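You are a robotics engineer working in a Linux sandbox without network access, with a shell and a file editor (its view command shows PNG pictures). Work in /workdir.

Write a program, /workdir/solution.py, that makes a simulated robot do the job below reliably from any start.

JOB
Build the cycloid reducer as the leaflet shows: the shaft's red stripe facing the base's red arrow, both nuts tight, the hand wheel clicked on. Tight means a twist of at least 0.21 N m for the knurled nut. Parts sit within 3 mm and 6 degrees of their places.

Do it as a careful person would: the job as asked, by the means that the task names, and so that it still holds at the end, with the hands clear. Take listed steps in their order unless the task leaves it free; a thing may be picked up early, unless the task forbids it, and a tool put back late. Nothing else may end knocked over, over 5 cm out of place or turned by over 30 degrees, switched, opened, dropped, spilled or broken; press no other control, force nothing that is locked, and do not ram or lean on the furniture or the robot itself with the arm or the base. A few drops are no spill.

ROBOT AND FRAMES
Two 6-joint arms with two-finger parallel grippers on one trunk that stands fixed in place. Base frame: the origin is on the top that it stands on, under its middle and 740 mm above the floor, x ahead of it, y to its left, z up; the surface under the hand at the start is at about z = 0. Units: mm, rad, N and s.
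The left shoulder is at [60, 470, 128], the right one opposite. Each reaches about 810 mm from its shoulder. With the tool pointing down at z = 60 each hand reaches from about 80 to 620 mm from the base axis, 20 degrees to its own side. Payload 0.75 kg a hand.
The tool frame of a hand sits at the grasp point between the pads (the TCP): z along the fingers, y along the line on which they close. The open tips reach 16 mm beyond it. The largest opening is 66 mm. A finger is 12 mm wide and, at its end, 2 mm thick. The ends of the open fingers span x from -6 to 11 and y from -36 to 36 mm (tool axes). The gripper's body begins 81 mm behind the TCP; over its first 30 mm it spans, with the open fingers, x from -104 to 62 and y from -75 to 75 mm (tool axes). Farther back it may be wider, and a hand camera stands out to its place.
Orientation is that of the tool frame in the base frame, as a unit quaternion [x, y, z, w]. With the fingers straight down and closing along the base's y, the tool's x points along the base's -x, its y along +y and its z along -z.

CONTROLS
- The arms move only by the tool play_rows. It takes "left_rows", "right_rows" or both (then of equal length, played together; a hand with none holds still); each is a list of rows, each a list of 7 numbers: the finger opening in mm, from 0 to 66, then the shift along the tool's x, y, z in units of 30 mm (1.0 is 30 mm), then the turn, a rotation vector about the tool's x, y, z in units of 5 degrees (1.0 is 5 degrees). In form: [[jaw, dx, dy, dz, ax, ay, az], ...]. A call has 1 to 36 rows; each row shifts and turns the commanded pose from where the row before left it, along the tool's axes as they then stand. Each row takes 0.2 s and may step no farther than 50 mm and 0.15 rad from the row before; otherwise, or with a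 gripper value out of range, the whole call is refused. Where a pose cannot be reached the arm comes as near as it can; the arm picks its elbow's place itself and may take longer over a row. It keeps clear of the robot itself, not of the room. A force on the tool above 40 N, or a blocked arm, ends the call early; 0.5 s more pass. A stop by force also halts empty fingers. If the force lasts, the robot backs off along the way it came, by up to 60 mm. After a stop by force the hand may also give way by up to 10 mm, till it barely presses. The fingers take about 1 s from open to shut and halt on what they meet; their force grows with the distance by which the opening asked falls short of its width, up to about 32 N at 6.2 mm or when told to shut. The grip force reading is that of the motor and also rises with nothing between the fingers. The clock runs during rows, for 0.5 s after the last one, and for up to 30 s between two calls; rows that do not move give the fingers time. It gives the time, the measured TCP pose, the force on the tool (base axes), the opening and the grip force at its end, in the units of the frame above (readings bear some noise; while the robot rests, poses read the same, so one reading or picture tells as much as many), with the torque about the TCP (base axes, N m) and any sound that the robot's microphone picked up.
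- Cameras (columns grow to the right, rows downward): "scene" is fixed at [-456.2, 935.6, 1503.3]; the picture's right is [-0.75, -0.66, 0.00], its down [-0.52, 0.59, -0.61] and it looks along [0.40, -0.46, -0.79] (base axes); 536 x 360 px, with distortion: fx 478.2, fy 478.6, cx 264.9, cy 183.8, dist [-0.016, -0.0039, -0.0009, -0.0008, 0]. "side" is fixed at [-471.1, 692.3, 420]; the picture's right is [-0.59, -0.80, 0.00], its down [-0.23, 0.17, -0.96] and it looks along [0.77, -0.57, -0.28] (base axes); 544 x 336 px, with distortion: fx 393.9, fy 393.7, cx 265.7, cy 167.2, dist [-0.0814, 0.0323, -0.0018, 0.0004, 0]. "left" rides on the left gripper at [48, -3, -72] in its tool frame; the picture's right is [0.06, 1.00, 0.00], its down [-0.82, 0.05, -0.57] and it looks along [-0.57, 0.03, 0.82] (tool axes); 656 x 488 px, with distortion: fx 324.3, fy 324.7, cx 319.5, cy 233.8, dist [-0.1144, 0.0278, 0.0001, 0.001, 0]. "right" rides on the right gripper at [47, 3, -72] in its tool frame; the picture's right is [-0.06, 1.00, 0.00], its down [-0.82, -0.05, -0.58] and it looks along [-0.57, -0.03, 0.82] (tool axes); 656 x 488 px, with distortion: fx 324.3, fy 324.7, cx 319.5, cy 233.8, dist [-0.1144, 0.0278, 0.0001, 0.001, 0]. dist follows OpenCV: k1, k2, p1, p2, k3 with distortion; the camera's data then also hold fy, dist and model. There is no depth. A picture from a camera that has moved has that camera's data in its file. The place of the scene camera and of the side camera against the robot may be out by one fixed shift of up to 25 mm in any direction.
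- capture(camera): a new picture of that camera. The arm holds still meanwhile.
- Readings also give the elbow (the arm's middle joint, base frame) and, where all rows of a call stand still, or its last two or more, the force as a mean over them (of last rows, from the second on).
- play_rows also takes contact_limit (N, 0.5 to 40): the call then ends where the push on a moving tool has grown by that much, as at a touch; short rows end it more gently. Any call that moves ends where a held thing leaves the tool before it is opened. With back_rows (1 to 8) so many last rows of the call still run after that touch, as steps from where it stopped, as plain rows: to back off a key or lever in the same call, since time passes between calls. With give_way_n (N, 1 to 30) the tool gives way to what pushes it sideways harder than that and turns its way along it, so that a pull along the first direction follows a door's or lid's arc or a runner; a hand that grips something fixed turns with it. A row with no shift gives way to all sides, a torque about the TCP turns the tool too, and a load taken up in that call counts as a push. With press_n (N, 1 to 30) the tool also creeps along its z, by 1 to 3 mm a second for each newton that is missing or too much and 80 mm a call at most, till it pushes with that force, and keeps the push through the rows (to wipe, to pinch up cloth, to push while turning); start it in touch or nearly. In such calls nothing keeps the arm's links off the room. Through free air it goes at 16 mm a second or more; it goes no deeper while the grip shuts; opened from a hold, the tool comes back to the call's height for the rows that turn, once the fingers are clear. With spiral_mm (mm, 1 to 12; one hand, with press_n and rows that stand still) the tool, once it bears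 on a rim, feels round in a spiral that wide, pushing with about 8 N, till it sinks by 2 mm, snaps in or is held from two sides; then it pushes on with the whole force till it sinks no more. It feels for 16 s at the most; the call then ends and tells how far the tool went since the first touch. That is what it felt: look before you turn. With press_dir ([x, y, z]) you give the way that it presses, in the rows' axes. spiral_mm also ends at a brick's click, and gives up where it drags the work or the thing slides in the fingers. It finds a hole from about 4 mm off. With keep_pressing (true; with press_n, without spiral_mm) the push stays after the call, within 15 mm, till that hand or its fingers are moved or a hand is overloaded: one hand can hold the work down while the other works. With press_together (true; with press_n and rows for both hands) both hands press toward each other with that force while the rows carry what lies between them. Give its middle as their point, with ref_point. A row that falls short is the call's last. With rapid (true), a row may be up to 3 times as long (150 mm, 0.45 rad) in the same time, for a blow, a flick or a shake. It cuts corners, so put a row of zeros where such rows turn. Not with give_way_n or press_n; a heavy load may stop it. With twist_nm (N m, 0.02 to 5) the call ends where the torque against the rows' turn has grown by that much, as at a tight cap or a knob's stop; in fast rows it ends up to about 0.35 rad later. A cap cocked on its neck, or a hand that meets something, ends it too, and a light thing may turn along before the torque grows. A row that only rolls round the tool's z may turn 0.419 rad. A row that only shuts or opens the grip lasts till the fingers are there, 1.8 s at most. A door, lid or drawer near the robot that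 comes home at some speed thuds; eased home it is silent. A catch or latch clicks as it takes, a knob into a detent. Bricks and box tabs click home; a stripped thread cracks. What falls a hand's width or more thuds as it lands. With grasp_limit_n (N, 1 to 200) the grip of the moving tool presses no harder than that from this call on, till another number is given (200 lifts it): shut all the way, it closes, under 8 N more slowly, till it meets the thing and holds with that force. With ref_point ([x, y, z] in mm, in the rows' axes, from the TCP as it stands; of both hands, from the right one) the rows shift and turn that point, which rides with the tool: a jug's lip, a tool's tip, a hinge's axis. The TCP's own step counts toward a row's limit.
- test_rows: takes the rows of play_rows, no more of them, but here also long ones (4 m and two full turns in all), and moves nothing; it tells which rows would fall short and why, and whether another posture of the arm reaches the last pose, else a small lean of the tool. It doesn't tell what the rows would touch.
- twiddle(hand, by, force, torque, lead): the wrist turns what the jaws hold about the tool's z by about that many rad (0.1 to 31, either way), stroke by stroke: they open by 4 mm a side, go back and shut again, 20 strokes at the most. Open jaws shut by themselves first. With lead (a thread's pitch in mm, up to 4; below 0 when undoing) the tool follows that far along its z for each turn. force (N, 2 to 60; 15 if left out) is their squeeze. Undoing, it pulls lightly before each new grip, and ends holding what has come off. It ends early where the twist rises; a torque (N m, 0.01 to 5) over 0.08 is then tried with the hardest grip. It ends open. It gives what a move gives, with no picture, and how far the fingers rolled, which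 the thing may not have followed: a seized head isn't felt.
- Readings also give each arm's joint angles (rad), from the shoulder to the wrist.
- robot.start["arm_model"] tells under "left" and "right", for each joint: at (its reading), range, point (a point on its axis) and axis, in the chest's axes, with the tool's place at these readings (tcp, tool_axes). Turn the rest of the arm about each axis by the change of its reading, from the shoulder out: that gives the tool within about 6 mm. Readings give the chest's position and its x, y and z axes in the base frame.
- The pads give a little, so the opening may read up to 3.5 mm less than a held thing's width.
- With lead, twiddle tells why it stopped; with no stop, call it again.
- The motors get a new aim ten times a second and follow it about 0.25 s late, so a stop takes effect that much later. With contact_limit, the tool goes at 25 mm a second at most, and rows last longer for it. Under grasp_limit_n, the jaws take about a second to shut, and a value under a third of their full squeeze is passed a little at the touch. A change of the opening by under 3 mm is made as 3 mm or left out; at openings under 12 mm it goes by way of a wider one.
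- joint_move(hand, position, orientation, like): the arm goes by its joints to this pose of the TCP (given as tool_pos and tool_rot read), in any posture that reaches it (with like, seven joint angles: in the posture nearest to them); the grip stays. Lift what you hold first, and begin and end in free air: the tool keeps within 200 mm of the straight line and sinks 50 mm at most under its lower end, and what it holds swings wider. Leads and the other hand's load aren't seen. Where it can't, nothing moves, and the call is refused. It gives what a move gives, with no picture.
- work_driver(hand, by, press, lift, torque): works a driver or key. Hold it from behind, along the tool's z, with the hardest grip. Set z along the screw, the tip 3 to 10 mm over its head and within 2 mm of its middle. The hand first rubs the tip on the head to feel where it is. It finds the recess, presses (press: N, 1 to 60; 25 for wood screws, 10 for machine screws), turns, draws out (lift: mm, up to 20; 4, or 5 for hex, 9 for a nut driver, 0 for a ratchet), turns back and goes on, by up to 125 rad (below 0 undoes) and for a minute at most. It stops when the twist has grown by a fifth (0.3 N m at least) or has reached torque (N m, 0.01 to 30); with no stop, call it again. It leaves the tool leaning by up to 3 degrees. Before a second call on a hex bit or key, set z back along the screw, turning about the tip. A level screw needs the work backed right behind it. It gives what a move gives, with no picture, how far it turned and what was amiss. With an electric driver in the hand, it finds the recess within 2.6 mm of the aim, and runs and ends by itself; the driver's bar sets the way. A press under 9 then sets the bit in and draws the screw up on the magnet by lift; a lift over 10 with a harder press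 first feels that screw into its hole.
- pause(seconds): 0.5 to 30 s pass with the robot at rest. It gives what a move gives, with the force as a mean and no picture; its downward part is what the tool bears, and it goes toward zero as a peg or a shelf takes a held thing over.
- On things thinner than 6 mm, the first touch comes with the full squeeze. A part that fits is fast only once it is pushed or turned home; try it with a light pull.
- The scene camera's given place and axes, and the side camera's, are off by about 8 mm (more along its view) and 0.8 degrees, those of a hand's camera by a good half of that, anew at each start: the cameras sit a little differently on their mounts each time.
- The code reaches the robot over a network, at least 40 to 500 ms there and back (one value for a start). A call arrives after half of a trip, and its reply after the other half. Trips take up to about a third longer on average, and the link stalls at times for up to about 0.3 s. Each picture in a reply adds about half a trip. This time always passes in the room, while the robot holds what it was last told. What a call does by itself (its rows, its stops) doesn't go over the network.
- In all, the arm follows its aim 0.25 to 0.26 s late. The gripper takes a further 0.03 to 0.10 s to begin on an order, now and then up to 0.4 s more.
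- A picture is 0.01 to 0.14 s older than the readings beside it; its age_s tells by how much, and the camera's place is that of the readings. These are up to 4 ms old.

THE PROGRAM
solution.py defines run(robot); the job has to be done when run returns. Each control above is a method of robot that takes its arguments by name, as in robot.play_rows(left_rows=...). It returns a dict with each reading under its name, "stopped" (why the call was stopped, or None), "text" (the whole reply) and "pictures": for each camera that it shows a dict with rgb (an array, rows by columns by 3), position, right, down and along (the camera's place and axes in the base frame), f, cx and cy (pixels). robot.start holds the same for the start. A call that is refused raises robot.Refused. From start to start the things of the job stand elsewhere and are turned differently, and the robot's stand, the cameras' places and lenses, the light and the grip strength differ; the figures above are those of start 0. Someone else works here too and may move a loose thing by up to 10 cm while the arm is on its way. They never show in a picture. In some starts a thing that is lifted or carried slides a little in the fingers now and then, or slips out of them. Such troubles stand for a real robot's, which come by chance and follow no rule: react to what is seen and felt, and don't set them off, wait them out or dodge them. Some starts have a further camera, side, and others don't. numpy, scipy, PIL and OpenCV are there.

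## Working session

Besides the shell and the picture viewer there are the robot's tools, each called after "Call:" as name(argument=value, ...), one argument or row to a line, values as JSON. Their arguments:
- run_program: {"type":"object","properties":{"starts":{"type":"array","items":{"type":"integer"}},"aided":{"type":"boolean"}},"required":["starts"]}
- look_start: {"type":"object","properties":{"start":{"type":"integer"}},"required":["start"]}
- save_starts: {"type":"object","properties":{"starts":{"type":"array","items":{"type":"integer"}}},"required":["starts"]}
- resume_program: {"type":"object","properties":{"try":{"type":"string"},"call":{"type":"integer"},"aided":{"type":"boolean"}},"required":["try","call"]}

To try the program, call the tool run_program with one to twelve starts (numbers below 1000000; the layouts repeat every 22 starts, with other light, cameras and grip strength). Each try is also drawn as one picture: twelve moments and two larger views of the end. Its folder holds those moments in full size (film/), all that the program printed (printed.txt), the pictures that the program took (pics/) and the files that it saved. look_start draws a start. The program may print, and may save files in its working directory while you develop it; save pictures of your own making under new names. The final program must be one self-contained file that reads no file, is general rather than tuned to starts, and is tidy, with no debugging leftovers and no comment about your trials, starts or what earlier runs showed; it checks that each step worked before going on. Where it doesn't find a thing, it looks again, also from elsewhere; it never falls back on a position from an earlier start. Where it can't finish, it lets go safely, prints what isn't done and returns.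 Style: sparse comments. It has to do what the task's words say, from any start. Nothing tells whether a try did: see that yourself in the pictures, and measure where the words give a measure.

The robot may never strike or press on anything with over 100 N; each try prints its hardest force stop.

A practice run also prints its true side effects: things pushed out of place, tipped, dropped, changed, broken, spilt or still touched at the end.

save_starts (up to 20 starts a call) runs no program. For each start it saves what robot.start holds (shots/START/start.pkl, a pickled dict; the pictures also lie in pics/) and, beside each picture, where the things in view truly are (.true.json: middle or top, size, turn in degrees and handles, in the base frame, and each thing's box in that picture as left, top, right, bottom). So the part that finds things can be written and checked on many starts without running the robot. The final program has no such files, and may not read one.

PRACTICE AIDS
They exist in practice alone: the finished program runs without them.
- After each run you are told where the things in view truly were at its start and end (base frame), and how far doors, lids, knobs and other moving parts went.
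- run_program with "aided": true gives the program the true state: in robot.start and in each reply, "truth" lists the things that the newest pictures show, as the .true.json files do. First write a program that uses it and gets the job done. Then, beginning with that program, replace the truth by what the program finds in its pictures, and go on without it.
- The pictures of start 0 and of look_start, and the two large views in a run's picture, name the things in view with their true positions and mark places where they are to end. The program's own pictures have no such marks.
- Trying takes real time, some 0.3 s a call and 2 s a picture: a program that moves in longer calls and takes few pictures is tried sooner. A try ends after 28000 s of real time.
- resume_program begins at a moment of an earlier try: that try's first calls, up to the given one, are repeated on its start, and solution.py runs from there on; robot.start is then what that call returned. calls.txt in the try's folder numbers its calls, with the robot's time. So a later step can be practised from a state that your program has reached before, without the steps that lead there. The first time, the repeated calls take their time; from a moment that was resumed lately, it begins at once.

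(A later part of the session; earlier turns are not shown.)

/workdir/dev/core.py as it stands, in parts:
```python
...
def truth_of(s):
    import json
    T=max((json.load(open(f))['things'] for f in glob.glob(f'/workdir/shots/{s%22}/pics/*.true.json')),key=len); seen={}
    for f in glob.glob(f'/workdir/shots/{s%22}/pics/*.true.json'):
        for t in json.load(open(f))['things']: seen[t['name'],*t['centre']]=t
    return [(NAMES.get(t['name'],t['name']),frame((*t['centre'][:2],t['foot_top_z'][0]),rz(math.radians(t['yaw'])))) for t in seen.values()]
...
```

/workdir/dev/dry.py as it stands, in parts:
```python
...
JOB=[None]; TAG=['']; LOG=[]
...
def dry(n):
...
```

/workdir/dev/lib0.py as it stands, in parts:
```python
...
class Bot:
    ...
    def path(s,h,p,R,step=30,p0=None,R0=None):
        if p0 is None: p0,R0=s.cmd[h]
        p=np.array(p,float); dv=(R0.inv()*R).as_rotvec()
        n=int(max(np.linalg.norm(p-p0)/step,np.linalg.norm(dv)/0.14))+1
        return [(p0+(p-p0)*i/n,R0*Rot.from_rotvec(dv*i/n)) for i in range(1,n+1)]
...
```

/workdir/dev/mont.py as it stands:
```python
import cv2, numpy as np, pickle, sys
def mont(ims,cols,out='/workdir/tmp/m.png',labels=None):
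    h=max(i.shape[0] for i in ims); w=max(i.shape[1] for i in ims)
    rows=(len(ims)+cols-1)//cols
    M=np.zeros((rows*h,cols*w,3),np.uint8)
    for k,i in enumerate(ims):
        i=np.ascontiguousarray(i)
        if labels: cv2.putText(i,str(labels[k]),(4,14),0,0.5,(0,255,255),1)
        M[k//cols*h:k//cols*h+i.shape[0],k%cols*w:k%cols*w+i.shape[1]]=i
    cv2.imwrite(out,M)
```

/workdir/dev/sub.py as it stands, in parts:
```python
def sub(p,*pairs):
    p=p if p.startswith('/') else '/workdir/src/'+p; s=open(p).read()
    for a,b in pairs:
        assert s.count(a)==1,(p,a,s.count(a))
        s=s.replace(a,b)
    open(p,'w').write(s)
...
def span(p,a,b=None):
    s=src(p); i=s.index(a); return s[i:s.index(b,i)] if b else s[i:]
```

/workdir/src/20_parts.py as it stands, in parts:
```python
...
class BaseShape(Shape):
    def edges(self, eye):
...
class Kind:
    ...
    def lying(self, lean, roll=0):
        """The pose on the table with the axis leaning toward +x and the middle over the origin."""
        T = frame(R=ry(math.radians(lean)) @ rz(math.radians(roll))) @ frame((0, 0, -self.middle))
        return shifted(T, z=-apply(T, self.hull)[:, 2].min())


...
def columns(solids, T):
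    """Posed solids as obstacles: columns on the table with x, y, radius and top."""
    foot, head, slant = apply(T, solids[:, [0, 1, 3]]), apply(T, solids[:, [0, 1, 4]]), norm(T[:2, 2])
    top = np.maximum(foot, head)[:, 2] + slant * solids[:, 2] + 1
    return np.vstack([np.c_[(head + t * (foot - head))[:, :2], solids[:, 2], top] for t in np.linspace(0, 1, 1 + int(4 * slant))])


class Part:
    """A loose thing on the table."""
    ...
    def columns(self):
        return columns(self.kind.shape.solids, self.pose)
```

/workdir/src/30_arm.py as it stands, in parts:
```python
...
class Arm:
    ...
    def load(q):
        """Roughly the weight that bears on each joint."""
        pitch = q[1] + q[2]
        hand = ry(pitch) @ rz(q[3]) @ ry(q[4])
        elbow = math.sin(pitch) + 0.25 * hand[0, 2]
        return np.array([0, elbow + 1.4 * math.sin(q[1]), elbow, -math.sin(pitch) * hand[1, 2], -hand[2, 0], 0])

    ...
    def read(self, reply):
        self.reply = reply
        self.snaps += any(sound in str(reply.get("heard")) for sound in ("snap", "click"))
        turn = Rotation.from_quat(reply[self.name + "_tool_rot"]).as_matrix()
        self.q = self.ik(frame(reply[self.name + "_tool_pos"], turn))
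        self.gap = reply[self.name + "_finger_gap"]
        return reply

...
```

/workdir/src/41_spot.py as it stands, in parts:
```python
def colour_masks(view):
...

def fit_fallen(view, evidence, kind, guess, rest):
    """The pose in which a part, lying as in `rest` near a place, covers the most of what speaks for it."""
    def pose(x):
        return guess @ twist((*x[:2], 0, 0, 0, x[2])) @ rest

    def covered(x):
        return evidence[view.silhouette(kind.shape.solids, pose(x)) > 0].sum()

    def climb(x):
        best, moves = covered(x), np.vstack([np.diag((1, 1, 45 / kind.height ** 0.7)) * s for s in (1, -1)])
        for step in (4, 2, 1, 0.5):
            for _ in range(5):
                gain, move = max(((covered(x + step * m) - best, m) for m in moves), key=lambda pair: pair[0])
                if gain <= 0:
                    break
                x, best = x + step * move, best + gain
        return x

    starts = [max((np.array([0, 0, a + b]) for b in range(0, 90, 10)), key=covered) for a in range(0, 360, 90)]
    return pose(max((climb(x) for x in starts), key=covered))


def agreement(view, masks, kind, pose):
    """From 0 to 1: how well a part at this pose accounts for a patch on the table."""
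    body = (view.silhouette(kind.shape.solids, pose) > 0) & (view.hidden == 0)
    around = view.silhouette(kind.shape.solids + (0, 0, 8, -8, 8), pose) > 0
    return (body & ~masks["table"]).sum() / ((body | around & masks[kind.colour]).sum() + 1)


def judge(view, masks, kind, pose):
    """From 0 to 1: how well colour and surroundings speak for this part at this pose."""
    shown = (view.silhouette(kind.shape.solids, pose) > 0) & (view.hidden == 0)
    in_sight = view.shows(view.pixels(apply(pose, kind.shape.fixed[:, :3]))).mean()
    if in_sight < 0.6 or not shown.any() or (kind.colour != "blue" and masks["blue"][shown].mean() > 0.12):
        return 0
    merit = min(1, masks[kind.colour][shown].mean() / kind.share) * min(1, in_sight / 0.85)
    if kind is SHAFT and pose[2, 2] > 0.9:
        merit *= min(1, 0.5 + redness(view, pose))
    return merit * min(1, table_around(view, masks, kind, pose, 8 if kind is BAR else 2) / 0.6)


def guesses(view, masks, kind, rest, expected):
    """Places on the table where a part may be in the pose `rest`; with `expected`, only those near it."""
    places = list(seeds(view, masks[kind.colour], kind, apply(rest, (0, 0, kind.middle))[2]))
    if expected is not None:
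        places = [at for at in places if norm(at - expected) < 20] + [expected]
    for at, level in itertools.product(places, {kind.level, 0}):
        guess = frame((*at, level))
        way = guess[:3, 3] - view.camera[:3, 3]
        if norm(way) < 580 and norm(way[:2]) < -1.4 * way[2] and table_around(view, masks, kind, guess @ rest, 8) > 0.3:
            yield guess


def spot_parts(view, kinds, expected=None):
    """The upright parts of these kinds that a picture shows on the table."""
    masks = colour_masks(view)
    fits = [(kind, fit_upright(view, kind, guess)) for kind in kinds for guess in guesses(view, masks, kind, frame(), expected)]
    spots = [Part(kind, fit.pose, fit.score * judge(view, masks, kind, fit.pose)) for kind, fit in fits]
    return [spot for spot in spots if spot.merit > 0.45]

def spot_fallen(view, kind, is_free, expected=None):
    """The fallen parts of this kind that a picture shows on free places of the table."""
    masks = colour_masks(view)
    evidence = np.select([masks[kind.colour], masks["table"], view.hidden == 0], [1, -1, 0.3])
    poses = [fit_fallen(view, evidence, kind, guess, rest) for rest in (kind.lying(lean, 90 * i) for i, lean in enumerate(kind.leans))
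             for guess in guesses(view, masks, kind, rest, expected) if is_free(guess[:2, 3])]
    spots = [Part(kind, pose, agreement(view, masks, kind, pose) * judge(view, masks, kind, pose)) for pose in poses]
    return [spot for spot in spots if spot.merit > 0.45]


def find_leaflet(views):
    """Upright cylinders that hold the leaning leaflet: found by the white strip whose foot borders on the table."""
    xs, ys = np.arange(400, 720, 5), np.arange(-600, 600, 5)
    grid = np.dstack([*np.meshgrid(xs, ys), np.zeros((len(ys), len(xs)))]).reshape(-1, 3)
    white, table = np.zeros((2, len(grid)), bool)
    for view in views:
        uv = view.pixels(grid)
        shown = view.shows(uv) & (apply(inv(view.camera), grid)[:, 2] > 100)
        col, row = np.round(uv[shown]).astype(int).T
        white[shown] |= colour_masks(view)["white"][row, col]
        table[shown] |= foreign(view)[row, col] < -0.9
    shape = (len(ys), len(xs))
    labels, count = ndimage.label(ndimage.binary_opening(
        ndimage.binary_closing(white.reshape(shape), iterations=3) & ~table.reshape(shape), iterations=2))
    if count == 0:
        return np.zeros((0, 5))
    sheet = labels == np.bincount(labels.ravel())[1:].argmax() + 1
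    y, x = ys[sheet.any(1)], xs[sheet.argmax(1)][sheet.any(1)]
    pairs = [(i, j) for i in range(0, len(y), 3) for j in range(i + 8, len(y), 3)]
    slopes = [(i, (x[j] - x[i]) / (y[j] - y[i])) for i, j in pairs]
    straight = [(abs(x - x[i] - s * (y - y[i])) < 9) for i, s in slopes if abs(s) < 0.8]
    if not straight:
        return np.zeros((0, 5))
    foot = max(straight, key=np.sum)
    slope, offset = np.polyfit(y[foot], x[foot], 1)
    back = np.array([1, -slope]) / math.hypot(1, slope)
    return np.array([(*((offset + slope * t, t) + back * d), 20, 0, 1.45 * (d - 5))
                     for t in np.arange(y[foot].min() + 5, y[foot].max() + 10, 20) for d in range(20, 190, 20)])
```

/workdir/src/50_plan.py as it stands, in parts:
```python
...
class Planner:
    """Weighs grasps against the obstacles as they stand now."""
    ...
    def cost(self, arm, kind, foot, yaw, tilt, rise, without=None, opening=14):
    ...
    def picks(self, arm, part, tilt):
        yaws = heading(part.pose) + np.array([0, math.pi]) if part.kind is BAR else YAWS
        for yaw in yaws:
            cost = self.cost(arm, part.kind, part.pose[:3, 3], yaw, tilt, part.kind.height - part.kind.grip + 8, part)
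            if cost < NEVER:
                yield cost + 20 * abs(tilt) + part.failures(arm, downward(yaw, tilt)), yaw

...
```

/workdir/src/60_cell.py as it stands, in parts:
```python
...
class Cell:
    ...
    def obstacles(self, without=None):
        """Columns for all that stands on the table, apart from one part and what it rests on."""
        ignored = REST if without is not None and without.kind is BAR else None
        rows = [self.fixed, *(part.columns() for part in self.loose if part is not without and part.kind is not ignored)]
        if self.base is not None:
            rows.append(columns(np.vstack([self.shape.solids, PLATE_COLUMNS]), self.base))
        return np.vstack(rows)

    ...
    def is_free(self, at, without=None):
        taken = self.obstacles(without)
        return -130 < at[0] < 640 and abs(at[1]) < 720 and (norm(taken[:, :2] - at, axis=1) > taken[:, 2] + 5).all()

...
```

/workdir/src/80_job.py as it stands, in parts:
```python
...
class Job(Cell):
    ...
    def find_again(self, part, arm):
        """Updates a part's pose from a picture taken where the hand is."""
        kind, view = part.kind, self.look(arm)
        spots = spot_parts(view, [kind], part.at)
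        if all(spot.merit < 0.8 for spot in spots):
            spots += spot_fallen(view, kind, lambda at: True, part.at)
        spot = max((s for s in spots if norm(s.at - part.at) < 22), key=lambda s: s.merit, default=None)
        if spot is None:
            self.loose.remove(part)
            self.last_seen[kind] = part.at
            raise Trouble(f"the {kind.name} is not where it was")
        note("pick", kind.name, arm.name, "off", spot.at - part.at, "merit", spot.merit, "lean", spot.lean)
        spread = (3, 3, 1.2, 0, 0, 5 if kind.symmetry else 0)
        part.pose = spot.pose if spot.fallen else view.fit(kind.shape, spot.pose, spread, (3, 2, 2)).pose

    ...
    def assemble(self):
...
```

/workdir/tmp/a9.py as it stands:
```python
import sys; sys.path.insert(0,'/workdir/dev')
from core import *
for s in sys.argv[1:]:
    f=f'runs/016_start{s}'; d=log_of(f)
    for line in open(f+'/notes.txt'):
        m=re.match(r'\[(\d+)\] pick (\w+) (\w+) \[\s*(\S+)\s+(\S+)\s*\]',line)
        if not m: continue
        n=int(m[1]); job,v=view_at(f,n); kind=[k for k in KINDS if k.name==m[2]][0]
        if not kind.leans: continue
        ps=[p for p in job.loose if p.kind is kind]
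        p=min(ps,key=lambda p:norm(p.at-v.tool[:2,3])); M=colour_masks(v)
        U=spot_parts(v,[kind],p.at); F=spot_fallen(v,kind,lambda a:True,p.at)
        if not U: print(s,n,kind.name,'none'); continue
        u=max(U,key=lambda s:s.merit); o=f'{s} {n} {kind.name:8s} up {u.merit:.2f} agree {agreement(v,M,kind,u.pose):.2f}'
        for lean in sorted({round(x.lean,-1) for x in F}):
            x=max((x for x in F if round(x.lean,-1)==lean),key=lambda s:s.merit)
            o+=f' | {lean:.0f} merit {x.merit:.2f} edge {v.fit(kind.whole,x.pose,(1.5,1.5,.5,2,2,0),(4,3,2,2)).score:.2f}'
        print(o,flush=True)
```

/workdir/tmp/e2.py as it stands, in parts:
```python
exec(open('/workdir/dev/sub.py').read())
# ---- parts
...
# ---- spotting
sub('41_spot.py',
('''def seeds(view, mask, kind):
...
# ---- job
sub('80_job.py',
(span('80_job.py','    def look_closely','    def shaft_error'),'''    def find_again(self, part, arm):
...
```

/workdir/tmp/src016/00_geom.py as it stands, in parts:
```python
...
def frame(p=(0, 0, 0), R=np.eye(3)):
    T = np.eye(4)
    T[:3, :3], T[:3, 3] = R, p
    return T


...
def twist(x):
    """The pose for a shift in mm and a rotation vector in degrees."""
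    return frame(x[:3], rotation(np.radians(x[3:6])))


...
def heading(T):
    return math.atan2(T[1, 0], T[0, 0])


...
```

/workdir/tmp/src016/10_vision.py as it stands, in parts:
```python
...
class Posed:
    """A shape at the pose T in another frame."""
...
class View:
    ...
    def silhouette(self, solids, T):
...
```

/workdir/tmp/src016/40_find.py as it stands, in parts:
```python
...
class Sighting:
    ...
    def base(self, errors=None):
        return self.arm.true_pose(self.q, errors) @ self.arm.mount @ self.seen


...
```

```bash
cd /workdir && grep -n -B14 -A12 "left the tool" runs/013_start65/notes.txt | cut -c1-260; sed -n '/^\[40[0-9]\]/p;/^\[41[0-2]\]/p' runs/016_start94/notes.txt | cut -c1-200
```

```text
36-[57]   base [ 0.01 -0.16  0.03  0.02 -0.01  0.02] 0.88 219
37-[57]   foot [-0.26  1.1  22.64] [2.0, 3.1, -0.6]
38-[64]   held [-0.35  0.    0.61 -0.1   2.5   0.  ] 0.91 113
39-[64]   base [-0.1   0.15 -0.14 -0.01  0.01 -0.04] 0.85 196
40-[64]   foot [ 1.12 -0.21 15.63] [-5.0, -10.2, -0.7]
41-[66]   held [-0.25  0.02  0.4  -0.07  2.8   0.  ] 0.9 114
42-[66]   base [-0.18 -0.08  0.07  0.02 -0.    0.02] 0.84 194
43-[66]   foot [ 1.47 -0.05 15.73] [1.1, 0.5, 6.0]
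44-[68]   held [-0.03 -0.01 -0.06 -0.04  2.02  0.  ] 0.88 113
45-[68]   base [ 0.23  0.07  0.32 -0.01  0.01  0.  ] 0.83 193
46-[68]   foot [ 1.07  0.23 15.18] [-4.0, -6.9, 3.8]
47-[70] == state 70
48-[73] pick shaft left [345.  20.] off [ 3.53 -2.14 -0.07] score 0.45
49-[79]   miss [-0.12  0.79  0.38 -0.16  0.03 -0.01] gap 11.3 force 23.8
50:[80] STOP time_s: 170.5 | left_force: [-2.3, 3.3, -2.4] | left_wrist_torque: [-0.25, -0.03, -0.06] | right_force: [2.2, -0.7, 2.5] | right_wrist_torque: [-0.01, 0.08, 0.01] | left joints allow a turn about the tool's z of: [3.665, -2.269] | stopped in row 5
51:[80] TROUBLE the left arm was stopped on its way: stopped in row 5 (left hand): the held thing left the tool; the commanded pose is now the measured one
52-[80] == state 80
53-[84] found shaft [371.17 173.36] 0.75
54-[86] pick shaft left [345.  20.] off [ 2.22 -2.46  0.1 ] score 0.41
55-[90]   miss [-0.4   0.25  0.38  0.1  -0.11  0.2 ] gap 11.3 force 24.2
56-[92]   held [ 0.96 -0.54 -0.48  0.22  0.39 -0.5 ] 0.53 146
57-[92]   base [ 1.28 -0.69  0.35 -0.08 -0.2   0.06] 0.76 246
58-[92]   foot [-2.52  0.78 37.52] [8.8, -17.7, 1.6]
59-[99]   lined up [ 0.27  0.1  34.92] cost 2.9
60-[101]   held [ 0.02 -0.16 -0.32  0.03 -0.17  0.73] 0.52 146
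61-[101]   base [-0.17 -0.07  0.2  -0.07  0.02 -0.3 ] 0.77 239
62-[101]   foot [ 1.75 -0.19 26.08] [3.7, -9.5, 1.4]
63-[103]   held [-0.13  0.02 -0.34 -0.02 -0.06  2.45] 0.52 147
--
221-[380]   foot [ -2.52  -0.9  101.15] [-0.4, -0.1, -1.1]
222-[386]   lined up [-0.2  -0.11 92.47] cost 0.2
223-[388]   held [ 0.02  0.04 -0.    0.05 -0.08  0.  ] 0.81 59
224-[388]   base [ 0.39  0.08 -0.18  0.05 -0.02  0.  ] 0.64 368
225-[388]   foot [-0.78  0.19 81.24] [6.6, -15.1, 4.6]
226-[390]   held [-0.87 -0.08  1.34  0.04  0.34  0.  ] 0.81 58
227-[390]   base [-1.63 -0.36  0.96 -0.06 -0.24 -0.03] 0.62 300
228-[390]   foot [ 0.69 -0.01 15.56] [3.1, -5.8, 0.1]
229-[392]   held [-0.36 -0.12  0.48  0.2   0.96  0.  ] 0.81 57
230-[392]   base [ 0.16  0.02  0.09  0.08 -0.05  0.09] 0.64 301
231-[392]   foot [ 0.4   0.05 15.88] [0.5, -3.6, 4.9]
232-[394] == state 394
233-[398] pick tube right [210.   0.] off [-1.14 -1.51  0.  ] score 0.91
234-[407]   miss [ 1.28 -0.73 -4.    0.06  0.15 -0.01] gap 16.8 force 23.9
235:[408] STOP time_s: 723.9 | left_force: [0.3, -0.2, -0.4] | left_wrist_torque: [-0.01, -0.14, -0.01] | right_force: [5.0, 13.2, 3.9] | right_wrist_torque: [-0.24, 0.01, 0.0] | right joints allow a turn about the tool's z of: [5.411, -0.524] | stopped in row
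236:[408] TROUBLE the right arm was stopped on its way: stopped in row 5 (right hand): the held thing left the tool; the commanded pose is now the measured one
237-[408] == state 408
238-[414] found tube [281.2   49.21] 0.91
239-[418] pick tube right [210.   0.] off [-1.37 -0.54 -0.18] score 0.91
240-[427]   miss [ 0.11 -0.29 -1.43 -0.02  0.02 -0.33] gap 16.8 force 24.1
241-[429]   held [ -2.17  -0.09 -10.3   -0.21   0.56   0.  ] 0.81 58
242-[429]   base [-0.74  0.1   0.23  0.29  0.26 -0.15] 0.69 392
243-[429]   foot [ 3.76  1.33 93.51] [4.8, 3.8, 1.1]
244-[436]   lined up [-0.14 -0.37 91.07] cost 0.5
245-[438]   held [-0.14 -0.01  0.06 -0.11  0.82  0.  ] 0.98 59
246-[438]   base [-0.02  0.15  0.06  0.05 -0.03  0.01] 0.69 388
247-[438]   foot [ 0.75  1.18 78.61] [5.3, 7.1, 1.0]
248-[440]   held [-0.4   0.15  0.62  0.24  1.42  0.  ] 0.9 59
249-[440]   base [-0.69 -0.6   0.63 -0.44  0.45  0.15] 0.61 344
250-[440]   foot [ 2.19  0.94 15.12] [-0.1, -2.0, -1.0]
251-[442] == state 442
252-[444] pick bar right [89.63  0.  ] off [-0.88  0.06  0.15] score 0.96
253-[450]   miss [-0.16  0.16 -0.08 -0.17  0.06 -0.13] gap 35.5 force 24.0
254:[451] STOP time_s: 808.2 | left_force: [-0.4, 0.0, 0.3] | left_wrist_torque: [-0.02, 0.0, -0.02] | right_force: [2.7, 1.1, 2.7] | right_wrist_torque: [-0.23, 0.23, -0.01] | right joints allow a turn about the tool's z of: [4.189, -1.92] | stopped in row 5 
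255:[451] TROUBLE the right arm was stopped on its way: stopped in row 5 (right hand): the held thing left the tool; the commanded pose is now the measured one
256-[451] == state 451
257-[488] found bar [505.45  -4.29] 0.63
258-[488] relay 1000.0 1000.0 False
259-[488] TROUBLE there is no way to bring the bar to its place
260-[488] == state 488
261-[488] relay 1000.0 1000.0 False
262-[488] TROUBLE there is no way to bring the bar to its place
263-[488] == state 488
264-[488] relay 1000.0 1000.0 False
265-[488] TROUBLE there is no way to bring the bar to its place
[400] pick nut right [ 30. -20.] off [-1.37 -1.13  0.87] score 0.73 0.66
[401]     settle [-2.8 -2.4] -0.03 [-0.34  0.29 -0.19]
[402]     settle [ 0.65 -0.99] 1.44 [-0.18  0.22  0.12]
[403]     settle [-0.07  0.24] -0.94 [ 0.09 -0.18 -0.04]
[404]   miss [ 0.36 -0.21  1.04  0.22  0.23  0.08] gap 26.6 force 33.4
[407]   held [  1.21   0.1    1.02  -0.02 -17.1    0.  ] 0.82 45
[409]   set down [0.75 2.01 3.27] [-0.9, -7.0, 5.1]
[412] == state 412
```

```bash
cd /workdir && cat > tmp/e3.py <<'E'
exec(open('/workdir/dev/sub.py').read())
sub('41_spot.py',(span('41_spot.py','def fit_fallen','def judge'),'''def agreement(view, masks, kind, pose):
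    """From 0 to 1: how well a part at this pose accounts for a patch on the table."""
    body = (view.silhouette(kind.shape.solids, pose) > 0) & (view.hidden == 0)
    around = view.silhouette(kind.shape.solids + (0, 0, 8, -8, 8), pose) > 0
    return (body & ~masks["table"]).sum() / ((body | around & masks[kind.colour]).sum() + 1)


def fit_fallen(view, masks, kind, guess, rest):
    """A part's fit near a place as it lies in the pose `rest`: first by the patch that it covers, then by its edges."""
    evidence = np.select([masks[kind.colour], masks["table"], view.hidden == 0], [1, -1, 0.3])
    moves = np.vstack([np.diag((1, 1, 45 / kind.height ** 0.7)) * s for s in (1, -1)])

    def place(x):
        return guess @ twist((*x[:2], 0, 0, 0, x[2]))

    def covered(x):
        return evidence[view.silhouette(kind.shape.solids, place(x) @ rest) > 0].sum()

    def climb(x):
        for step in (4, 2, 1, 0.5):
            for _ in range(5):
                x, before = max([x, *(x + step * moves)], key=covered), x
                if x is before:
                    break
        return x

    peaks = [climb(max((np.array([0, 0, a + b]) for b in range(0, 90, 10)), key=covered)) for a in range(0, 360, 90)]
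    if kind is SHAFT:
        pose = place(max(peaks, key=covered)) @ rest
        return Fit(pose, None, agreement(view, masks, kind, pose))
    fits = [view.fit(Posed(kind.whole, rest), place(x), (2, 2, 1, 0, 0, 8), (5, 3, 2, 2)) for x in peaks]
    fit = max(fits, key=lambda f: f.score * agreement(view, masks, kind, f.pose @ rest))
    return Fit(fit.pose @ rest, fit.x, fit.score)


'''),(span('41_spot.py','def spot_fallen','def find_leaflet'),'''def spot_fallen(view, kind, is_free, expected=None):
    """The fallen parts of this kind that a picture shows on free places of the table."""
    masks = colour_masks(view)
    rests = [kind.lying(lean, 90 * i) for i, lean in enumerate(kind.leans)]
    fits = [fit_fallen(view, masks, kind, guess, rest) for rest in rests
            for guess in guesses(view, masks, kind, rest, expected) if is_free(guess[:2, 3])]
    spots = [Part(kind, fit.pose, fit.score * judge(view, masks, kind, fit.pose)) for fit in fits]
    return [spot for spot in spots if spot.merit > 0.45]


'''))
sub('80_job.py',("if all(spot.merit < 0.8 for spot in spots):","if all(spot.merit < (0.8 if part.fallen else 0.62) for spot in spots):"))
E
python tmp/e3.py; (OMP_NUM_THREADS=1 python tmp/a9.py 94 95 100 > tmp/o1.txt 2>&1 &  OMP_NUM_THREADS=1 python tmp/a9.py 101 103 104 > tmp/o2.txt 2>&1; wait); cat tmp/o1.txt tmp/o2.txt | sort -k3,3 -k5,5 | awk '$5<0.72 || NF>7'; cat dev/dry.py
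```

```text
    p=min(ps,key=lambda p:norm(p.at-v.tool[:2,3])); M=colour_masks(v)
94 400 nut      up 0.66 agree 0.89 | 180 merit 0.50 edge 0.50
94 470 nut      up 0.71 agree 0.84 | 180 merit 0.58 edge 0.57
100 434 nut      up 0.78 agree 0.78 | 180 merit 0.51 edge 0.58
100 355 nut      up 0.79 agree 0.82 | 180 merit 0.46 edge 0.39
95 428 nut      up 0.80 agree 0.83 | 180 merit 0.62 edge 0.62
101 391 nut      up 0.81 agree 0.78 | 180 merit 0.65 edge 0.67
103 402 nut      up 0.81 agree 0.78 | 180 merit 0.45 edge 0.43
95 365 nut      up 0.81 agree 0.83 | 180 merit 0.57 edge 0.56
94 484 nut      up 0.83 agree 0.78 | 180 merit 0.59 edge 0.58
101 335 nut      up 0.84 agree 0.81 | 180 merit 0.46 edge 0.50
94 392 nut      up 0.84 agree 0.78 | 180 merit 0.60 edge 0.57
100 419 nut      up 0.86 agree 0.82 | 180 merit 0.57 edge 0.53
94 415 nut      up 0.86 agree 0.78 | 180 merit 0.65 edge 0.63
103 351 nut      up 0.87 agree 0.78 | 180 merit 0.64 edge 0.64
103 195 roller   up 0.69 agree 0.92
95 199 roller   up 0.69 agree 0.91
101 184 roller   up 0.92 agree 0.96 | 90 merit 0.59 edge 0.56
101 48 shaft    up 0.69 agree 0.88 | 100 merit 0.61 edge 0.22
104 49 shaft    up 0.75 agree 0.87 | 100 merit 0.60 edge 0.23
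100 53 shaft    up 0.83 agree 0.87 | 100 merit 0.61 edge 0.28
103 48 shaft    up 0.85 agree 0.81 | 100 merit 0.54 edge 0.23
95 47 shaft    up 0.89 agree 0.54 | 100 merit 0.68 edge 0.31
"""offline dry run: exact kinematics, stubbed vision"""
import sys,json,os
exec(open('/workdir/dev/core.py').read())
NAMES={'ball bearing':BEARING,'cam shaft':SHAFT,'brass roller':ROLLER,'cam bush':BUSH,'lobed disc':DISC,'spacer tube':TUBE,'bridge bar':BAR,'flanged guide':GUIDE}
class Fake:
    class Refused(Exception): pass
    def __init__(s,start):
        s.start=start; s.t=0; s.n=0; s.pics=0; s.width=0; s.bad=[]; s.nut={}; s.tq=0
    def attach(s,arms):
        s.A={a.name:a for a in arms}; s.q={a.name:a.q.copy() for a in arms}; s.cmd={a.name:a.fk(a.q) for a in arms}; s.gap={a.name:66. for a in arms}
    def reply(s,text=''):
        s.n+=1; r=dict(stopped=None,text=text)
        for h,a in s.A.items():
            T=a.fk(s.q[h]); r.update({h+'_tool_pos':T[:3,3].tolist(),h+'_tool_rot':Rotation.from_matrix(T[:3,:3]).as_quat().tolist(),h+'_finger_gap':s.gap[h],h+'_force':[0,0,0],h+'_grip_force':20,h+'_wrist_torque':[0,0,s.tq]})
        return r
    def to(s,h,T):
        a=s.A[h]; aim=a.ik(T); lag=a.lag(aim)-a.drag
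        if norm(a.fk(aim)[:3,3]-T[:3,3])>2 or abs(aim[5])>3.05 or abs(aim[5]-s.q[h][5])>1 or aim[4]>2.199 or abs(aim[3])>3.05 or aim[2]>3.1: s.bad.append((s.n,h,aim.round(2))); return False
        s.cmd[h]=T; s.q[h]=np.clip(s.q[h],aim+lag[0],aim+lag[1]); return True
    def play_rows(s,left_rows=None,right_rows=None,**kw):
        h='left' if left_rows else 'right'; rows=left_rows or right_rows; assert 0<len(rows)<=36; s.t+=0.75
        for r in rows:
            assert 0<=r[0]<=66 and norm(r[1:4])*30<=50 and np.radians(norm(r[4:])*5)<=(0.15 if any(r[1:6]) else 0.419),r
            s.t+=0.2; s.gap[h]=max(r[0],s.width-0.9) if r[0]==0 else r[0]
            H=JOB[0].hold
            if H and H.kind is NUT and H.seated is not None and r[0]==0 and not any(r[1:6]) and r[6]>0 and H.foot()[2]<83:
                s.nut[H]=s.nut.get(H,80)-r[6]*5/360*1.25
                if s.nut[H]<72:
                    s.nut[H]=72; s.tq=0.36
                    if 'twist_nm' in kw: x=s.reply(); x['stopped']='twist'; s.cmd[h]=s.A[h].fk(s.q[h]); return x
            elif r[0]>0: s.tq=0
            if not s.to(h,s.cmd[h]@twist(np.r_[np.array(r[1:4])*30,np.array(r[4:])*5])): return s.reply('out of reach')
            X=apply(s.A[h].fk(s.q[h]),hand_points(s.gap[h])); c=clearance(X,JOB[0].obstacles())
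            if c<-2.5 and JOB[0].base is not None and JOB[0].loose: s.bad.append((s.n,'hit',round(c,1),s.cmd[h][:3,3].round(),TAG[0]))
        r=s.reply(); r['heard']='snap' if kw.get('press_n')==30 and (JOB[0].hold.arm.jaw==0) and (np.random.rand()<.5) else None; return r
    def joint_move(s,hand,position,orientation): s.t+=1; s.to(hand,frame(position,Rotation.from_quat(orientation).as_matrix())); return s.reply()
    def twiddle(s,hand,**kw): s.t+=30; s.gap[hand]=36; r=s.reply('tight'); r['stopped']='tight'; return r
    def pause(s,seconds): s.t+=seconds; return s.reply()
    def capture(s,camera):
        s.n+=1; s.pics+=1; a=s.A[camera]; T=a.fk(s.q[camera])@a.listed_mount; p=dict(s.start['pictures'][camera]); p.update(position=T[:3,3],right=T[:3,0],down=T[:3,1],along=T[:3,2]); return dict(pictures={camera:p})
JOB=[None]; TAG=['']; LOG=[]
def note(*a): TAG[0]=' '.join(map(str,a)); LOG.append(TAG[0])
def dump_job(j): pass
def _init(self,arm,picture): self.arm=arm; self.gap=arm.gap; self.q=arm.q; self.lens=arm.lens
View.__init__=_init; View.hide_fingers=lambda s:s; View.hide=lambda s,*a:None; Arm.check_mount=lambda s,v:None
View.fit=lambda s,shape,guess,*a,**k:Fit(guess,np.zeros(6),0.9,100,np.eye(6)); 
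def _search(s,shape,guess,*a,**k):
    if shape is SHAFT_END and ERR: return Fit(guess@frame(R=rz(ERR.pop())),np.zeros(6),0.9,100)
    return Fit(guess,np.zeros(6),0.9,100,np.eye(6))
View.search=_search; ERR=[]
def spot_parts(view,kinds,near=None): return [Part(p.kind,p.pose,1) for p in JOB[0].loose if p.kind in kinds and (near is None or norm(p.at-near)<9)]
_sp=Hold.sight_part
def sight_part(s,view):
    _sp(s,view); z=s.cell.robot.nut.get(s)
    if z: s.held=inv(s.arm.pose)@shifted(s.pose,z=z-s.foot()[2])
Hold.sight_part=sight_part
_close=Job.close_on
def close_on(self,arm,goal,kind,*a,**k): self.robot.width=kind.width; return _close(self,arm,goal,kind,*a,**k)
Job.close_on=close_on
def layout(n):
    if os.path.exists(f'/workdir/tmp/surv/layout{n}.p'): return pickle.load(open(f'/workdir/tmp/surv/layout{n}.p','rb'))
    T=max((json.load(open(f))['things'] for f in glob.glob(f'/workdir/shots/{n}/pics/*.true.json')),key=len); parts=[]
    for t in T:
        P=frame((*t['centre'][:2],t['foot_top_z'][0]),rz(math.radians(t['yaw'])))
        if t['name']=='reducer base': base=P@frame((0,6,0))
        elif t['name'] in NAMES: parts.append((NAMES[t['name']].name,P))
    return base,parts,np.zeros((0,4))
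def dry(n):
    start=pickle.load(open(f'/workdir/shots/{n}/start.pkl','rb')); r=Fake(start); job=JOB[0]=Job(r); r.attach(job.arms); LOG.clear(); ERR[:]=[0.2,0,0,0.2,0,0.2]
    job.surveyed=True; job.base,parts,leaf=layout(n); K={k.name:k for k in KINDS}; job.loose=[Part(K[k],P) for k,P in parts]; job.fixed=np.vstack([job.fixed,leaf])
    for k in KINDS[:-1]:
        while job.lacking(k):
            places,room=job.free_places(Part(k,frame())); job.loose.append(Part(k,frame((*places[(np.minimum(room,50)+np.random.rand(len(room))).argmax()],0))))
    t=time.time()
    try: job.assemble(); job.withdraw(); res='ok'
    except Trouble as e: res=f'FAIL {e}'
    bad={}
    for b in r.bad: bad.setdefault(b[0],b)
    print(n,res,f'calls {r.n} pics {r.pics} sim {r.t:.0f} cpu {time.time()-t:.0f}','relays',sum(l.startswith('  set down') for l in LOG),'tilted',sum(l.startswith('  move') and not re.search(r' -?0\.\] ',l) for l in LOG),'worst',max(float(l.split()[-1]) for l in LOG if l.startswith('  move')),[l[:70] for l in LOG if l.startswith('TROUBLE')],flush=True)
    for b in list(bad.values())[:5]: print('    ',*[str(x)[:60] for x in b])
if __name__=='__main__':
    for n in sys.argv[1:]: np.random.seed(0); dry(int(n))
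    if len(sys.argv)==2: open('/workdir/tmp/dry.txt','w').write('\n'.join(LOG))
```

```bash
cd /workdir && python - <<'E'
s=open('dev/dry.py').read()
s=s.replace("if p.kind in kinds and (near is None or norm(p.at-near)<9)]","if p.kind in kinds and not p.fallen and (near is None or norm(p.at-near)<9)]\ndef spot_fallen(view,kind,free,near=None): return [Part(p.kind,p.pose,1) for p in JOB[0].loose if p.kind is kind and p.fallen and (near is None or norm(p.at-near)<9)]")
s=s.replace("    t=time.time()\n    try: job.assemble()","""    if os.environ.get('FALL'):
        for p in job.loose:
            if p.kind.leans and np.random.rand()<float(os.environ['FALL']):
                for _ in range(20):
                    q=Part(p.kind,frame((*(p.at+np.random.randn(2)*25),0),rz(np.random.rand()*6.28))@p.kind.lying(np.random.choice(p.kind.leans)))
                    O=job.obstacles(p); C=q.columns()
                    if (norm(C[:,None,:2]-O[:,:2],axis=2)-O[:,2]-C[:,2:3]).min()>1: p.pose=q.pose; break
    t=time.time()
    try: job.assemble()""")
open('dev/dry.py','w').write(s)
E
export OMP_NUM_THREADS=1 OPENBLAS_NUM_THREADS=1; (python dev/dry.py $(seq 0 10) > tmp/o1.txt 2>&1 & python dev/dry.py $(seq 11 21) > tmp/o2.txt 2>&1; wait); cat tmp/o1.txt tmp/o2.txt | grep -v "made fast"
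```

```text
0 ok calls 439 pics 105 sim 866 cpu 37 relays 1 tilted 3 worst 10.606021504404193 []
1 ok calls 485 pics 114 sim 938 cpu 25 relays 5 tilted 5 worst 14.467267012458489 []
2 ok calls 422 pics 105 sim 838 cpu 26 relays 1 tilted 2 worst 13.515918986653608 []
3 ok calls 437 pics 105 sim 869 cpu 35 relays 1 tilted 6 worst 21.835243705234344 []
4 ok calls 453 pics 109 sim 866 cpu 23 relays 2 tilted 5 worst 15.333651767017665 []
5 ok calls 435 pics 105 sim 859 cpu 25 relays 1 tilted 5 worst 12.867503674581744 []
6 ok calls 437 pics 109 sim 844 cpu 22 relays 3 tilted 5 worst 18.045285108629276 []
7 ok calls 430 pics 107 sim 837 cpu 21 relays 2 tilted 7 worst 14.980439277916656 []
8 ok calls 434 pics 105 sim 848 cpu 29 relays 1 tilted 1 worst 10.568889449968632 []
9 FAIL there is no way to bring the roller to its place calls 155 pics 40 sim 290 cpu 23 relays 0 tilted 3 worst 13.114236938568425 ['TROUBLE there is no way to bring the roller to its place', 'TROUBLE there is no way to bring the roller to its place', 'TROUBLE there is no way to bring the roller to its place', 'TROUBLE there is no way to bring the roller to its place']
10 ok calls 450 pics 108 sim 876 cpu 30 relays 2 tilted 6 worst 22.35630150354072 []
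11 ok calls 410 pics 103 sim 821 cpu 29 relays 0 tilted 8 worst 21.02427877139199 []
12 ok calls 421 pics 105 sim 852 cpu 32 relays 1 tilted 2 worst 23.10735015087467 []
13 ok calls 422 pics 103 sim 817 cpu 29 relays 0 tilted 5 worst 12.234847960429848 []
14 ok calls 421 pics 103 sim 816 cpu 32 relays 0 tilted 7 worst 11.34552721287952 []
15 ok calls 417 pics 105 sim 825 cpu 27 relays 1 tilted 4 worst 10.605414447260218 []
16 ok calls 405 pics 103 sim 795 cpu 28 relays 0 tilted 2 worst 10.60529286248956 []
17 FAIL the wheel can't be put in as it is held calls 468 pics 113 sim 937 cpu 25 relays 5 tilted 12 worst 16.891919037317752 ["TROUBLE the wheel can't be put in as it is held", "TROUBLE the wheel can't be put in as it is held", "TROUBLE the wheel can't be put in as it is held", "TROUBLE the wheel can't be put in as it is held"]
18 ok calls 420 pics 105 sim 874 cpu 29 relays 1 tilted 6 worst 16.475516542945975 []
19 ok calls 419 pics 105 sim 836 cpu 26 relays 1 tilted 2 worst 11.9347865774317 []
20 ok calls 435 pics 105 sim 838 cpu 23 relays 1 tilted 7 worst 20.614874705483782 []
21 ok calls 415 pics 103 sim 791 cpu 24 relays 0 tilted 8 worst 12.416823698706086 []
```

```bash
cd /workdir && cat > tmp/a10.py <<'E'
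import sys; sys.argv=sys.argv[:1]
exec(open('/workdir/dev/dry.py').read().split("if __name__")[0])
np.random.seed(0); dry(9); job=JOB[0]
print(job.base[:3,3],math.degrees(heading(job.base)))
P=Planner(job)
for p in job.loose:
    if p.kind is ROLLER:
        print(p.at,[(a.name,round(math.degrees(t)),round(min([c for c,y in P.picks(a,p,t)],default=999))) for a in job.arms for t in TILTS])
        O=job.obstacles(p); d=norm(O[:,:2]-p.at,axis=1)-O[:,2]; print(O[np.argsort(d)[:5]],np.sort(d)[:5])
np.random.seed(0); dry(17); job=JOB[0]; print(job.base[:3,3],math.degrees(heading(job.base)))
print('\n'.join(l for l in LOG[-150:] if not l.startswith('    settle'))[-1800:])
P=Planner(job); s=job.steps[-1][0]
for a in job.arms:
    for t in TILTS:
        print(a.name,round(math.degrees(t)),[ (round(math.degrees(y)),round(c)) for y in YAWS if (c:=P.cost(a,WHEEL,(job.base@s.pose)[:3,3],y,t,22,None,6))<999])
E
python tmp/a10.py
```

```text
9 FAIL there is no way to bring the roller to its place calls 155 pics 40 sim 290 cpu 23 relays 0 tilted 3 worst 13.114236938568425 ['TROUBLE there is no way to bring the roller to its place', 'TROUBLE there is no way to bring the roller to its place', 'TROUBLE there is no way to bring the roller to its place', 'TROUBLE there is no way to bring the roller to its place']
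[280.84  89.77   0.  ] -94.57827023347575
[  73.04 -356.57] [('left', 0, 999), ('left', 10, 999), ('left', -10, 999), ('left', 20, 999), ('left', -20, 999), ('left', 30, 999), ('left', -30, 999), ('right', 0, 999), ('right', 10, 999), ('right', -10, 999), ('right', 20, 999), ('right', -20, 999), ('right', 30, 999), ('right', -30, 999)]
[[  60.3  -470.    107.     12.  ]
 [  60.3  -470.    101.    128.  ]
 [  60.3  -470.     97.    190.  ]
 [  60.3  -470.     70.    400.  ]
 [ 217.08 -229.36   13.8    16.57]] [  7.14  13.14  17.14  44.14 178.37]
17 FAIL the wheel can't be put in as it is held calls 468 pics 113 sim 937 cpu 27 relays 5 tilted 12 worst 16.891919037317752 ["TROUBLE the wheel can't be put in as it is held", "TROUBLE the wheel can't be put in as it is held", "TROUBLE the wheel can't be put in as it is held", "TROUBLE the wheel can't be put in as it is held"]
[ 290.43 -124.1     0.  ] -94.44441286305725
base [0. 0. 0. 0. 0. 0.] 0.9 100
  foot [ 0.   -0.   74.84] [0, 0, 0]
  stroke True 2.496999999999997 0 27.1 None
  held [0. 0. 0. 0. 0. 0.] 0.9 100
  base [0. 0. 0. 0. 0. 0.] 0.9 100
  foot [ 0.   -0.   73.79] [0, 0, 0]
  stroke True 2.496999999999997 0 27.1 None
  held [0. 0. 0. 0. 0. 0.] 0.9 100
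  base [0. 0. 0. 0. 0. 0.] 0.9 100
  foot [ 0.   -0.   72.75] [0, 0, 0]
  stroke False 0.9842881355932177 0.36 27.1 None
  held [0. 0. 0. 0. 0. 0.] 0.9 100
  base [0. 0. 0. 0. 0. 0.] 0.9 100
  foot [ 0.  0. 72.] [0, 0, 0]
  tighten [0, 0.36] 27.1
  shaft 0.0 [0. 0. 0. 0. 0. 0.] 0.9 100 base 0.9
pick wheel left off [0. 0.] merit 1 lean 0.0
  move [330. -20.] 15.987237165368377
  miss [-0.    0.04 -0.   -0.01 -0.   -0.  ] gap 37.1 force 20
TROUBLE the wheel can't be put in as it is held
  held [0. 0. 0. 0. 0. 0.] 0.9 100
  set down [-0.08 -0.15  1.   -0.04  0.02 -0.01] [0, 0, 0]
  shaft 0.0 [0. 0. 0. 0. 0. 0.] 0.9 100 base 0.9
pick wheel left off [0. 0.] merit 1 lean 0.0
  move [330. -20.] 16.012748140506783
  miss [-0.   -0.12 -0.    0.03 -0.   -0.01] gap 37.1 force 20
TROUBLE the wheel can't be put in as it is held
  held [0. 0. 0. 0. 0. 0.] 0.9 100
  set down [-0.03 -0.06  1.   -0.02  0.01 -0.03] [0, 0, 0]
  shaft 0.0 [0. 0. 0. 0. 0. 0.] 0.9 100 base 0.9
pick wheel left off [0. 0.] merit 1 lean 0.0
  move [330. -20.] 16.012916679281997
  miss [-0.   -0.12 -0.    0.03 -0.   -0.01] gap 37.1 force 20
TROUBLE the wheel can't be put in as it is held
  held [0. 0. 0. 0. 0. 0.] 0.9 100
  set down [-0.09 -0.18  1.   -0.02  0.01 -0.06] [0, 0, 0]
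  shaft 0.0 [0. 0. 0. 0. 0. 0.] 0.9 100 base 0.9
pick wheel left off [0. 0.] merit 1 lean 0.0
  move [330. -20.] 16.012695216565657
  miss [-0.   -0.12 -0.    0.03 -0.   -0.01] gap 37.1 force 20
TROUBLE the wheel can't be put in as it is held
left 0 []
left 10 []
left -10 []
left 20 []
left -20 [(120, 9)]
left 30 [(255, 5), (270, 2), (285, 1), (300, 1), (315, 2), (330, 6)]
left -30 [(75, 4), (90, 2), (120, 2), (135, 2), (150, 5)]
right 0 [(0, 0), (15, 0), (30, 0), (45, 0), (60, 0), (75, 0), (90, 0), (105, 0), (120, 0), (135, 0), (150, 0), (165, 1), (180, 1), (195, 1), (210, 1), (225, 2), (255, 2), (270, 1), (285, 1), (300, 1), (315, 1), (330, 0), (345, 0)]
right 10 [(0, 0), (15, 0), (30, 0), (45, 0), (60, 0), (75, 0), (90, 0), (105, 0), (120, 1), (135, 1), (150, 1), (165, 1), (180, 1), (195, 1), (210, 1), (225, 2), (255, 2), (270, 1), (285, 1), (300, 1), (315, 1), (330, 1), (345, 1)]
right -10 [(0, 0), (15, 0), (30, 0), (45, 0), (60, 0), (75, 0), (90, 0), (105, 0), (120, 0), (135, 1), (150, 1), (165, 1), (180, 1), (195, 1), (210, 1), (225, 2), (255, 2), (270, 1), (285, 1), (300, 1), (315, 1), (330, 1), (345, 0)]
right 20 [(0, 1), (15, 1), (30, 0), (45, 0), (60, 0), (75, 0), (90, 1), (105, 1), (120, 1), (135, 1), (150, 1), (165, 1), (180, 1), (195, 1), (210, 2), (225, 2), (255, 2), (270, 1), (285, 1), (300, 1), (315, 1), (330, 1), (345, 1)]
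right -20 [(0, 1), (15, 0), (30, 0), (45, 0), (60, 0), (75, 0), (90, 0), (105, 0), (120, 1), (135, 1), (150, 1), (165, 1), (180, 1), (195, 1), (210, 1), (225, 2), (255, 1), (270, 1), (285, 1), (300, 1), (315, 1), (330, 1), (345, 1)]
right 30 [(0, 1), (15, 1), (30, 1), (45, 0), (60, 0), (75, 1), (90, 1), (105, 1), (120, 1), (135, 1), (150, 1), (165, 1), (180, 1), (195, 1), (210, 2), (225, 2), (255, 2), (270, 1), (285, 1), (300, 1), (315, 1), (330, 1), (345, 1)]
right -30 [(0, 1), (15, 0), (30, 0), (45, 0), (60, 0), (75, 0), (90, 0), (105, 1), (120, 1), (135, 1), (150, 1), (165, 1), (180, 1), (195, 1), (210, 1), (225, 2), (255, 1), (270, 1), (285, 1), (300, 1), (315, 1), (330, 1), (345, 1)]
```

```bash
cd /workdir && ls shots/9/pics tmp/src016 tmp/surv | tr '\n' ' '; grep -n "ARM_FOOT =\|POLE =" tmp/src016/60_cell.py; python - <<'E'
import sys; sys.path.insert(0,'/workdir/dev')
from core import *
for s in range(22):
    T=truth_of(s); st=pickle.load(open(f'shots/{s}/start.pkl','rb')); sh=[np.array(st['arm_model'][h]['point'][1])[:2]+st['chest position'][:2] for h in('left','right')]
    L=sorted((min(norm(P[:2,3]-x) for x in sh).round(),getattr(k,'name',k),P[:2,3]) for k,P in T if True and 0==0 and (k,P) and True)[:1] if 0 else None
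    a=min(T,key=lambda t:min(norm(t[1][:2,3]-x) for x in sh)); b=min(T,key=lambda t:norm(t[1][:2,3]))
    print(s,sh[0].round(),getattr(a[0],'name',a[0]),a[1][:2,3],round(min(norm(a[1][:2,3]-x) for x in sh)),'| pole',getattr(b[0],'name',b[0]),b[1][:2,3],round(norm(b[1][:2,3])))
im=cv2.imread('shots/9/pics/000_scene.png'); cv2.imwrite('tmp/v.png',cv2.resize(im,None,fx=2.5,fy=2.5,interpolation=cv2.INTER_CUBIC))
E
```

```text
shots/9/pics: 000_left.json 000_left.png 000_left.true.json 000_right.json 000_right.png 000_right.true.json 000_scene.json 000_scene.png 000_scene.true.json 000_side.json 000_side.png 000_side.true.json  tmp/src016: 00_geom.py 10_vision.py 20_parts.py 30_arm.py 40_find.py 41_spot.py 50_plan.py 60_cell.py 70_hold.py 80_job.py  tmp/surv: 22.pkl 23.pkl 25.pkl 26.pkl 27.pkl 31.pkl 32.pkl 36.pkl 39.pkl 42.pkl 44.pkl 49.pkl 52.pkl 57.pkl 61.pkl 65.pkl layout0.p layout1.p layout10.p layout13.p layout14.p layout17.p layout20.p layout21.p layout3.p layout4.p layout5.p layout8.p layout9.p spots22.p spots23.p spots25.p spots26.p spots27.p spots31.p spots32.p spots36.p spots39.p spots42.p spots44.p spots49.p spots52.p spots57.p spots61.p spots65.p 7:POLE = [(0, 0, 46, 50), (0, 0, 36, 95), (-12, 0, 24, 140), (-35, 0, 24, 400), (-70, 0, 24, 600)]
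8:ARM_FOOT = [(102, 12), (96, 128), (86, 190), (62, 400)]
0 [ 60. 470.] bush [125. 282.] 199 | pole shaft [ 56. 114.] 127
1 [ 60. 470.] bush [146. 324.] 170 | pole shaft [147.  33.] 151
2 [ 60. 470.] roller [  21. -313.] 162 | pole bush [91. 66.] 112
3 [ 60. 470.] roller [ 190. -444.] 133 | pole bush [-9. 90.] 90
4 [ 60. 470.] roller [ 175. -363.] 157 | pole roller [ 104. -169.] 198
5 [ 60. 470.] roller [ 187. -415.] 139 | pole disc [ 80. 174.] 192
6 [ 60. 470.] roller [ 190. -440.] 134 | pole shaft [ 91. -43.] 101
7 [ 60. 470.] roller [ 182. -516.] 130 | pole roller [  87. -140.] 165
8 [ 60. 470.] disc [237. 369.] 204 | pole roller [ 64. -77.] 100
9 [ 60. 470.] roller [  79. -354.] 117 | pole roller [103.  -1.] 103
10 [ 60. 470.] tube [ 68. 327.] 143 | pole roller [67. 26.] 72
11 [ 60. 470.] roller [  71. -245.] 225 | pole roller [  24. -101.] 104
12 [ 60. 470.] tube [220. 366.] 191 | pole roller [ 31. -65.] 72
13 [ 60. 470.] bush [154. 282.] 210 | pole roller [192. -45.] 197
14 [ 60. 470.] bush [110. 335.] 144 | pole roller [ 71. -61.] 94
15 [ 60. 470.] roller [ 162. -367.] 145 | pole roller [ 69. -51.] 86
16 [ 60. 470.] roller [ 183. -360.] 165 | pole roller [101.  49.] 112
17 [ 60. 470.] roller [  59. -346.] 124 | pole roller [ 86. -13.] 87
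18 [ 60. 470.] shaft [ 82. 331.] 141 | pole roller [162.  17.] 163
19 [ 60. 470.] roller [ 162. -372.] 141 | pole tube [ 94. -14.] 95
20 [ 60. 470.] roller [ 175. -478.] 115 | pole roller [  61. -124.] 138
21 [ 60. 470.] roller [ 210. -488.] 151 | pole bush [173. 132.] 218
```

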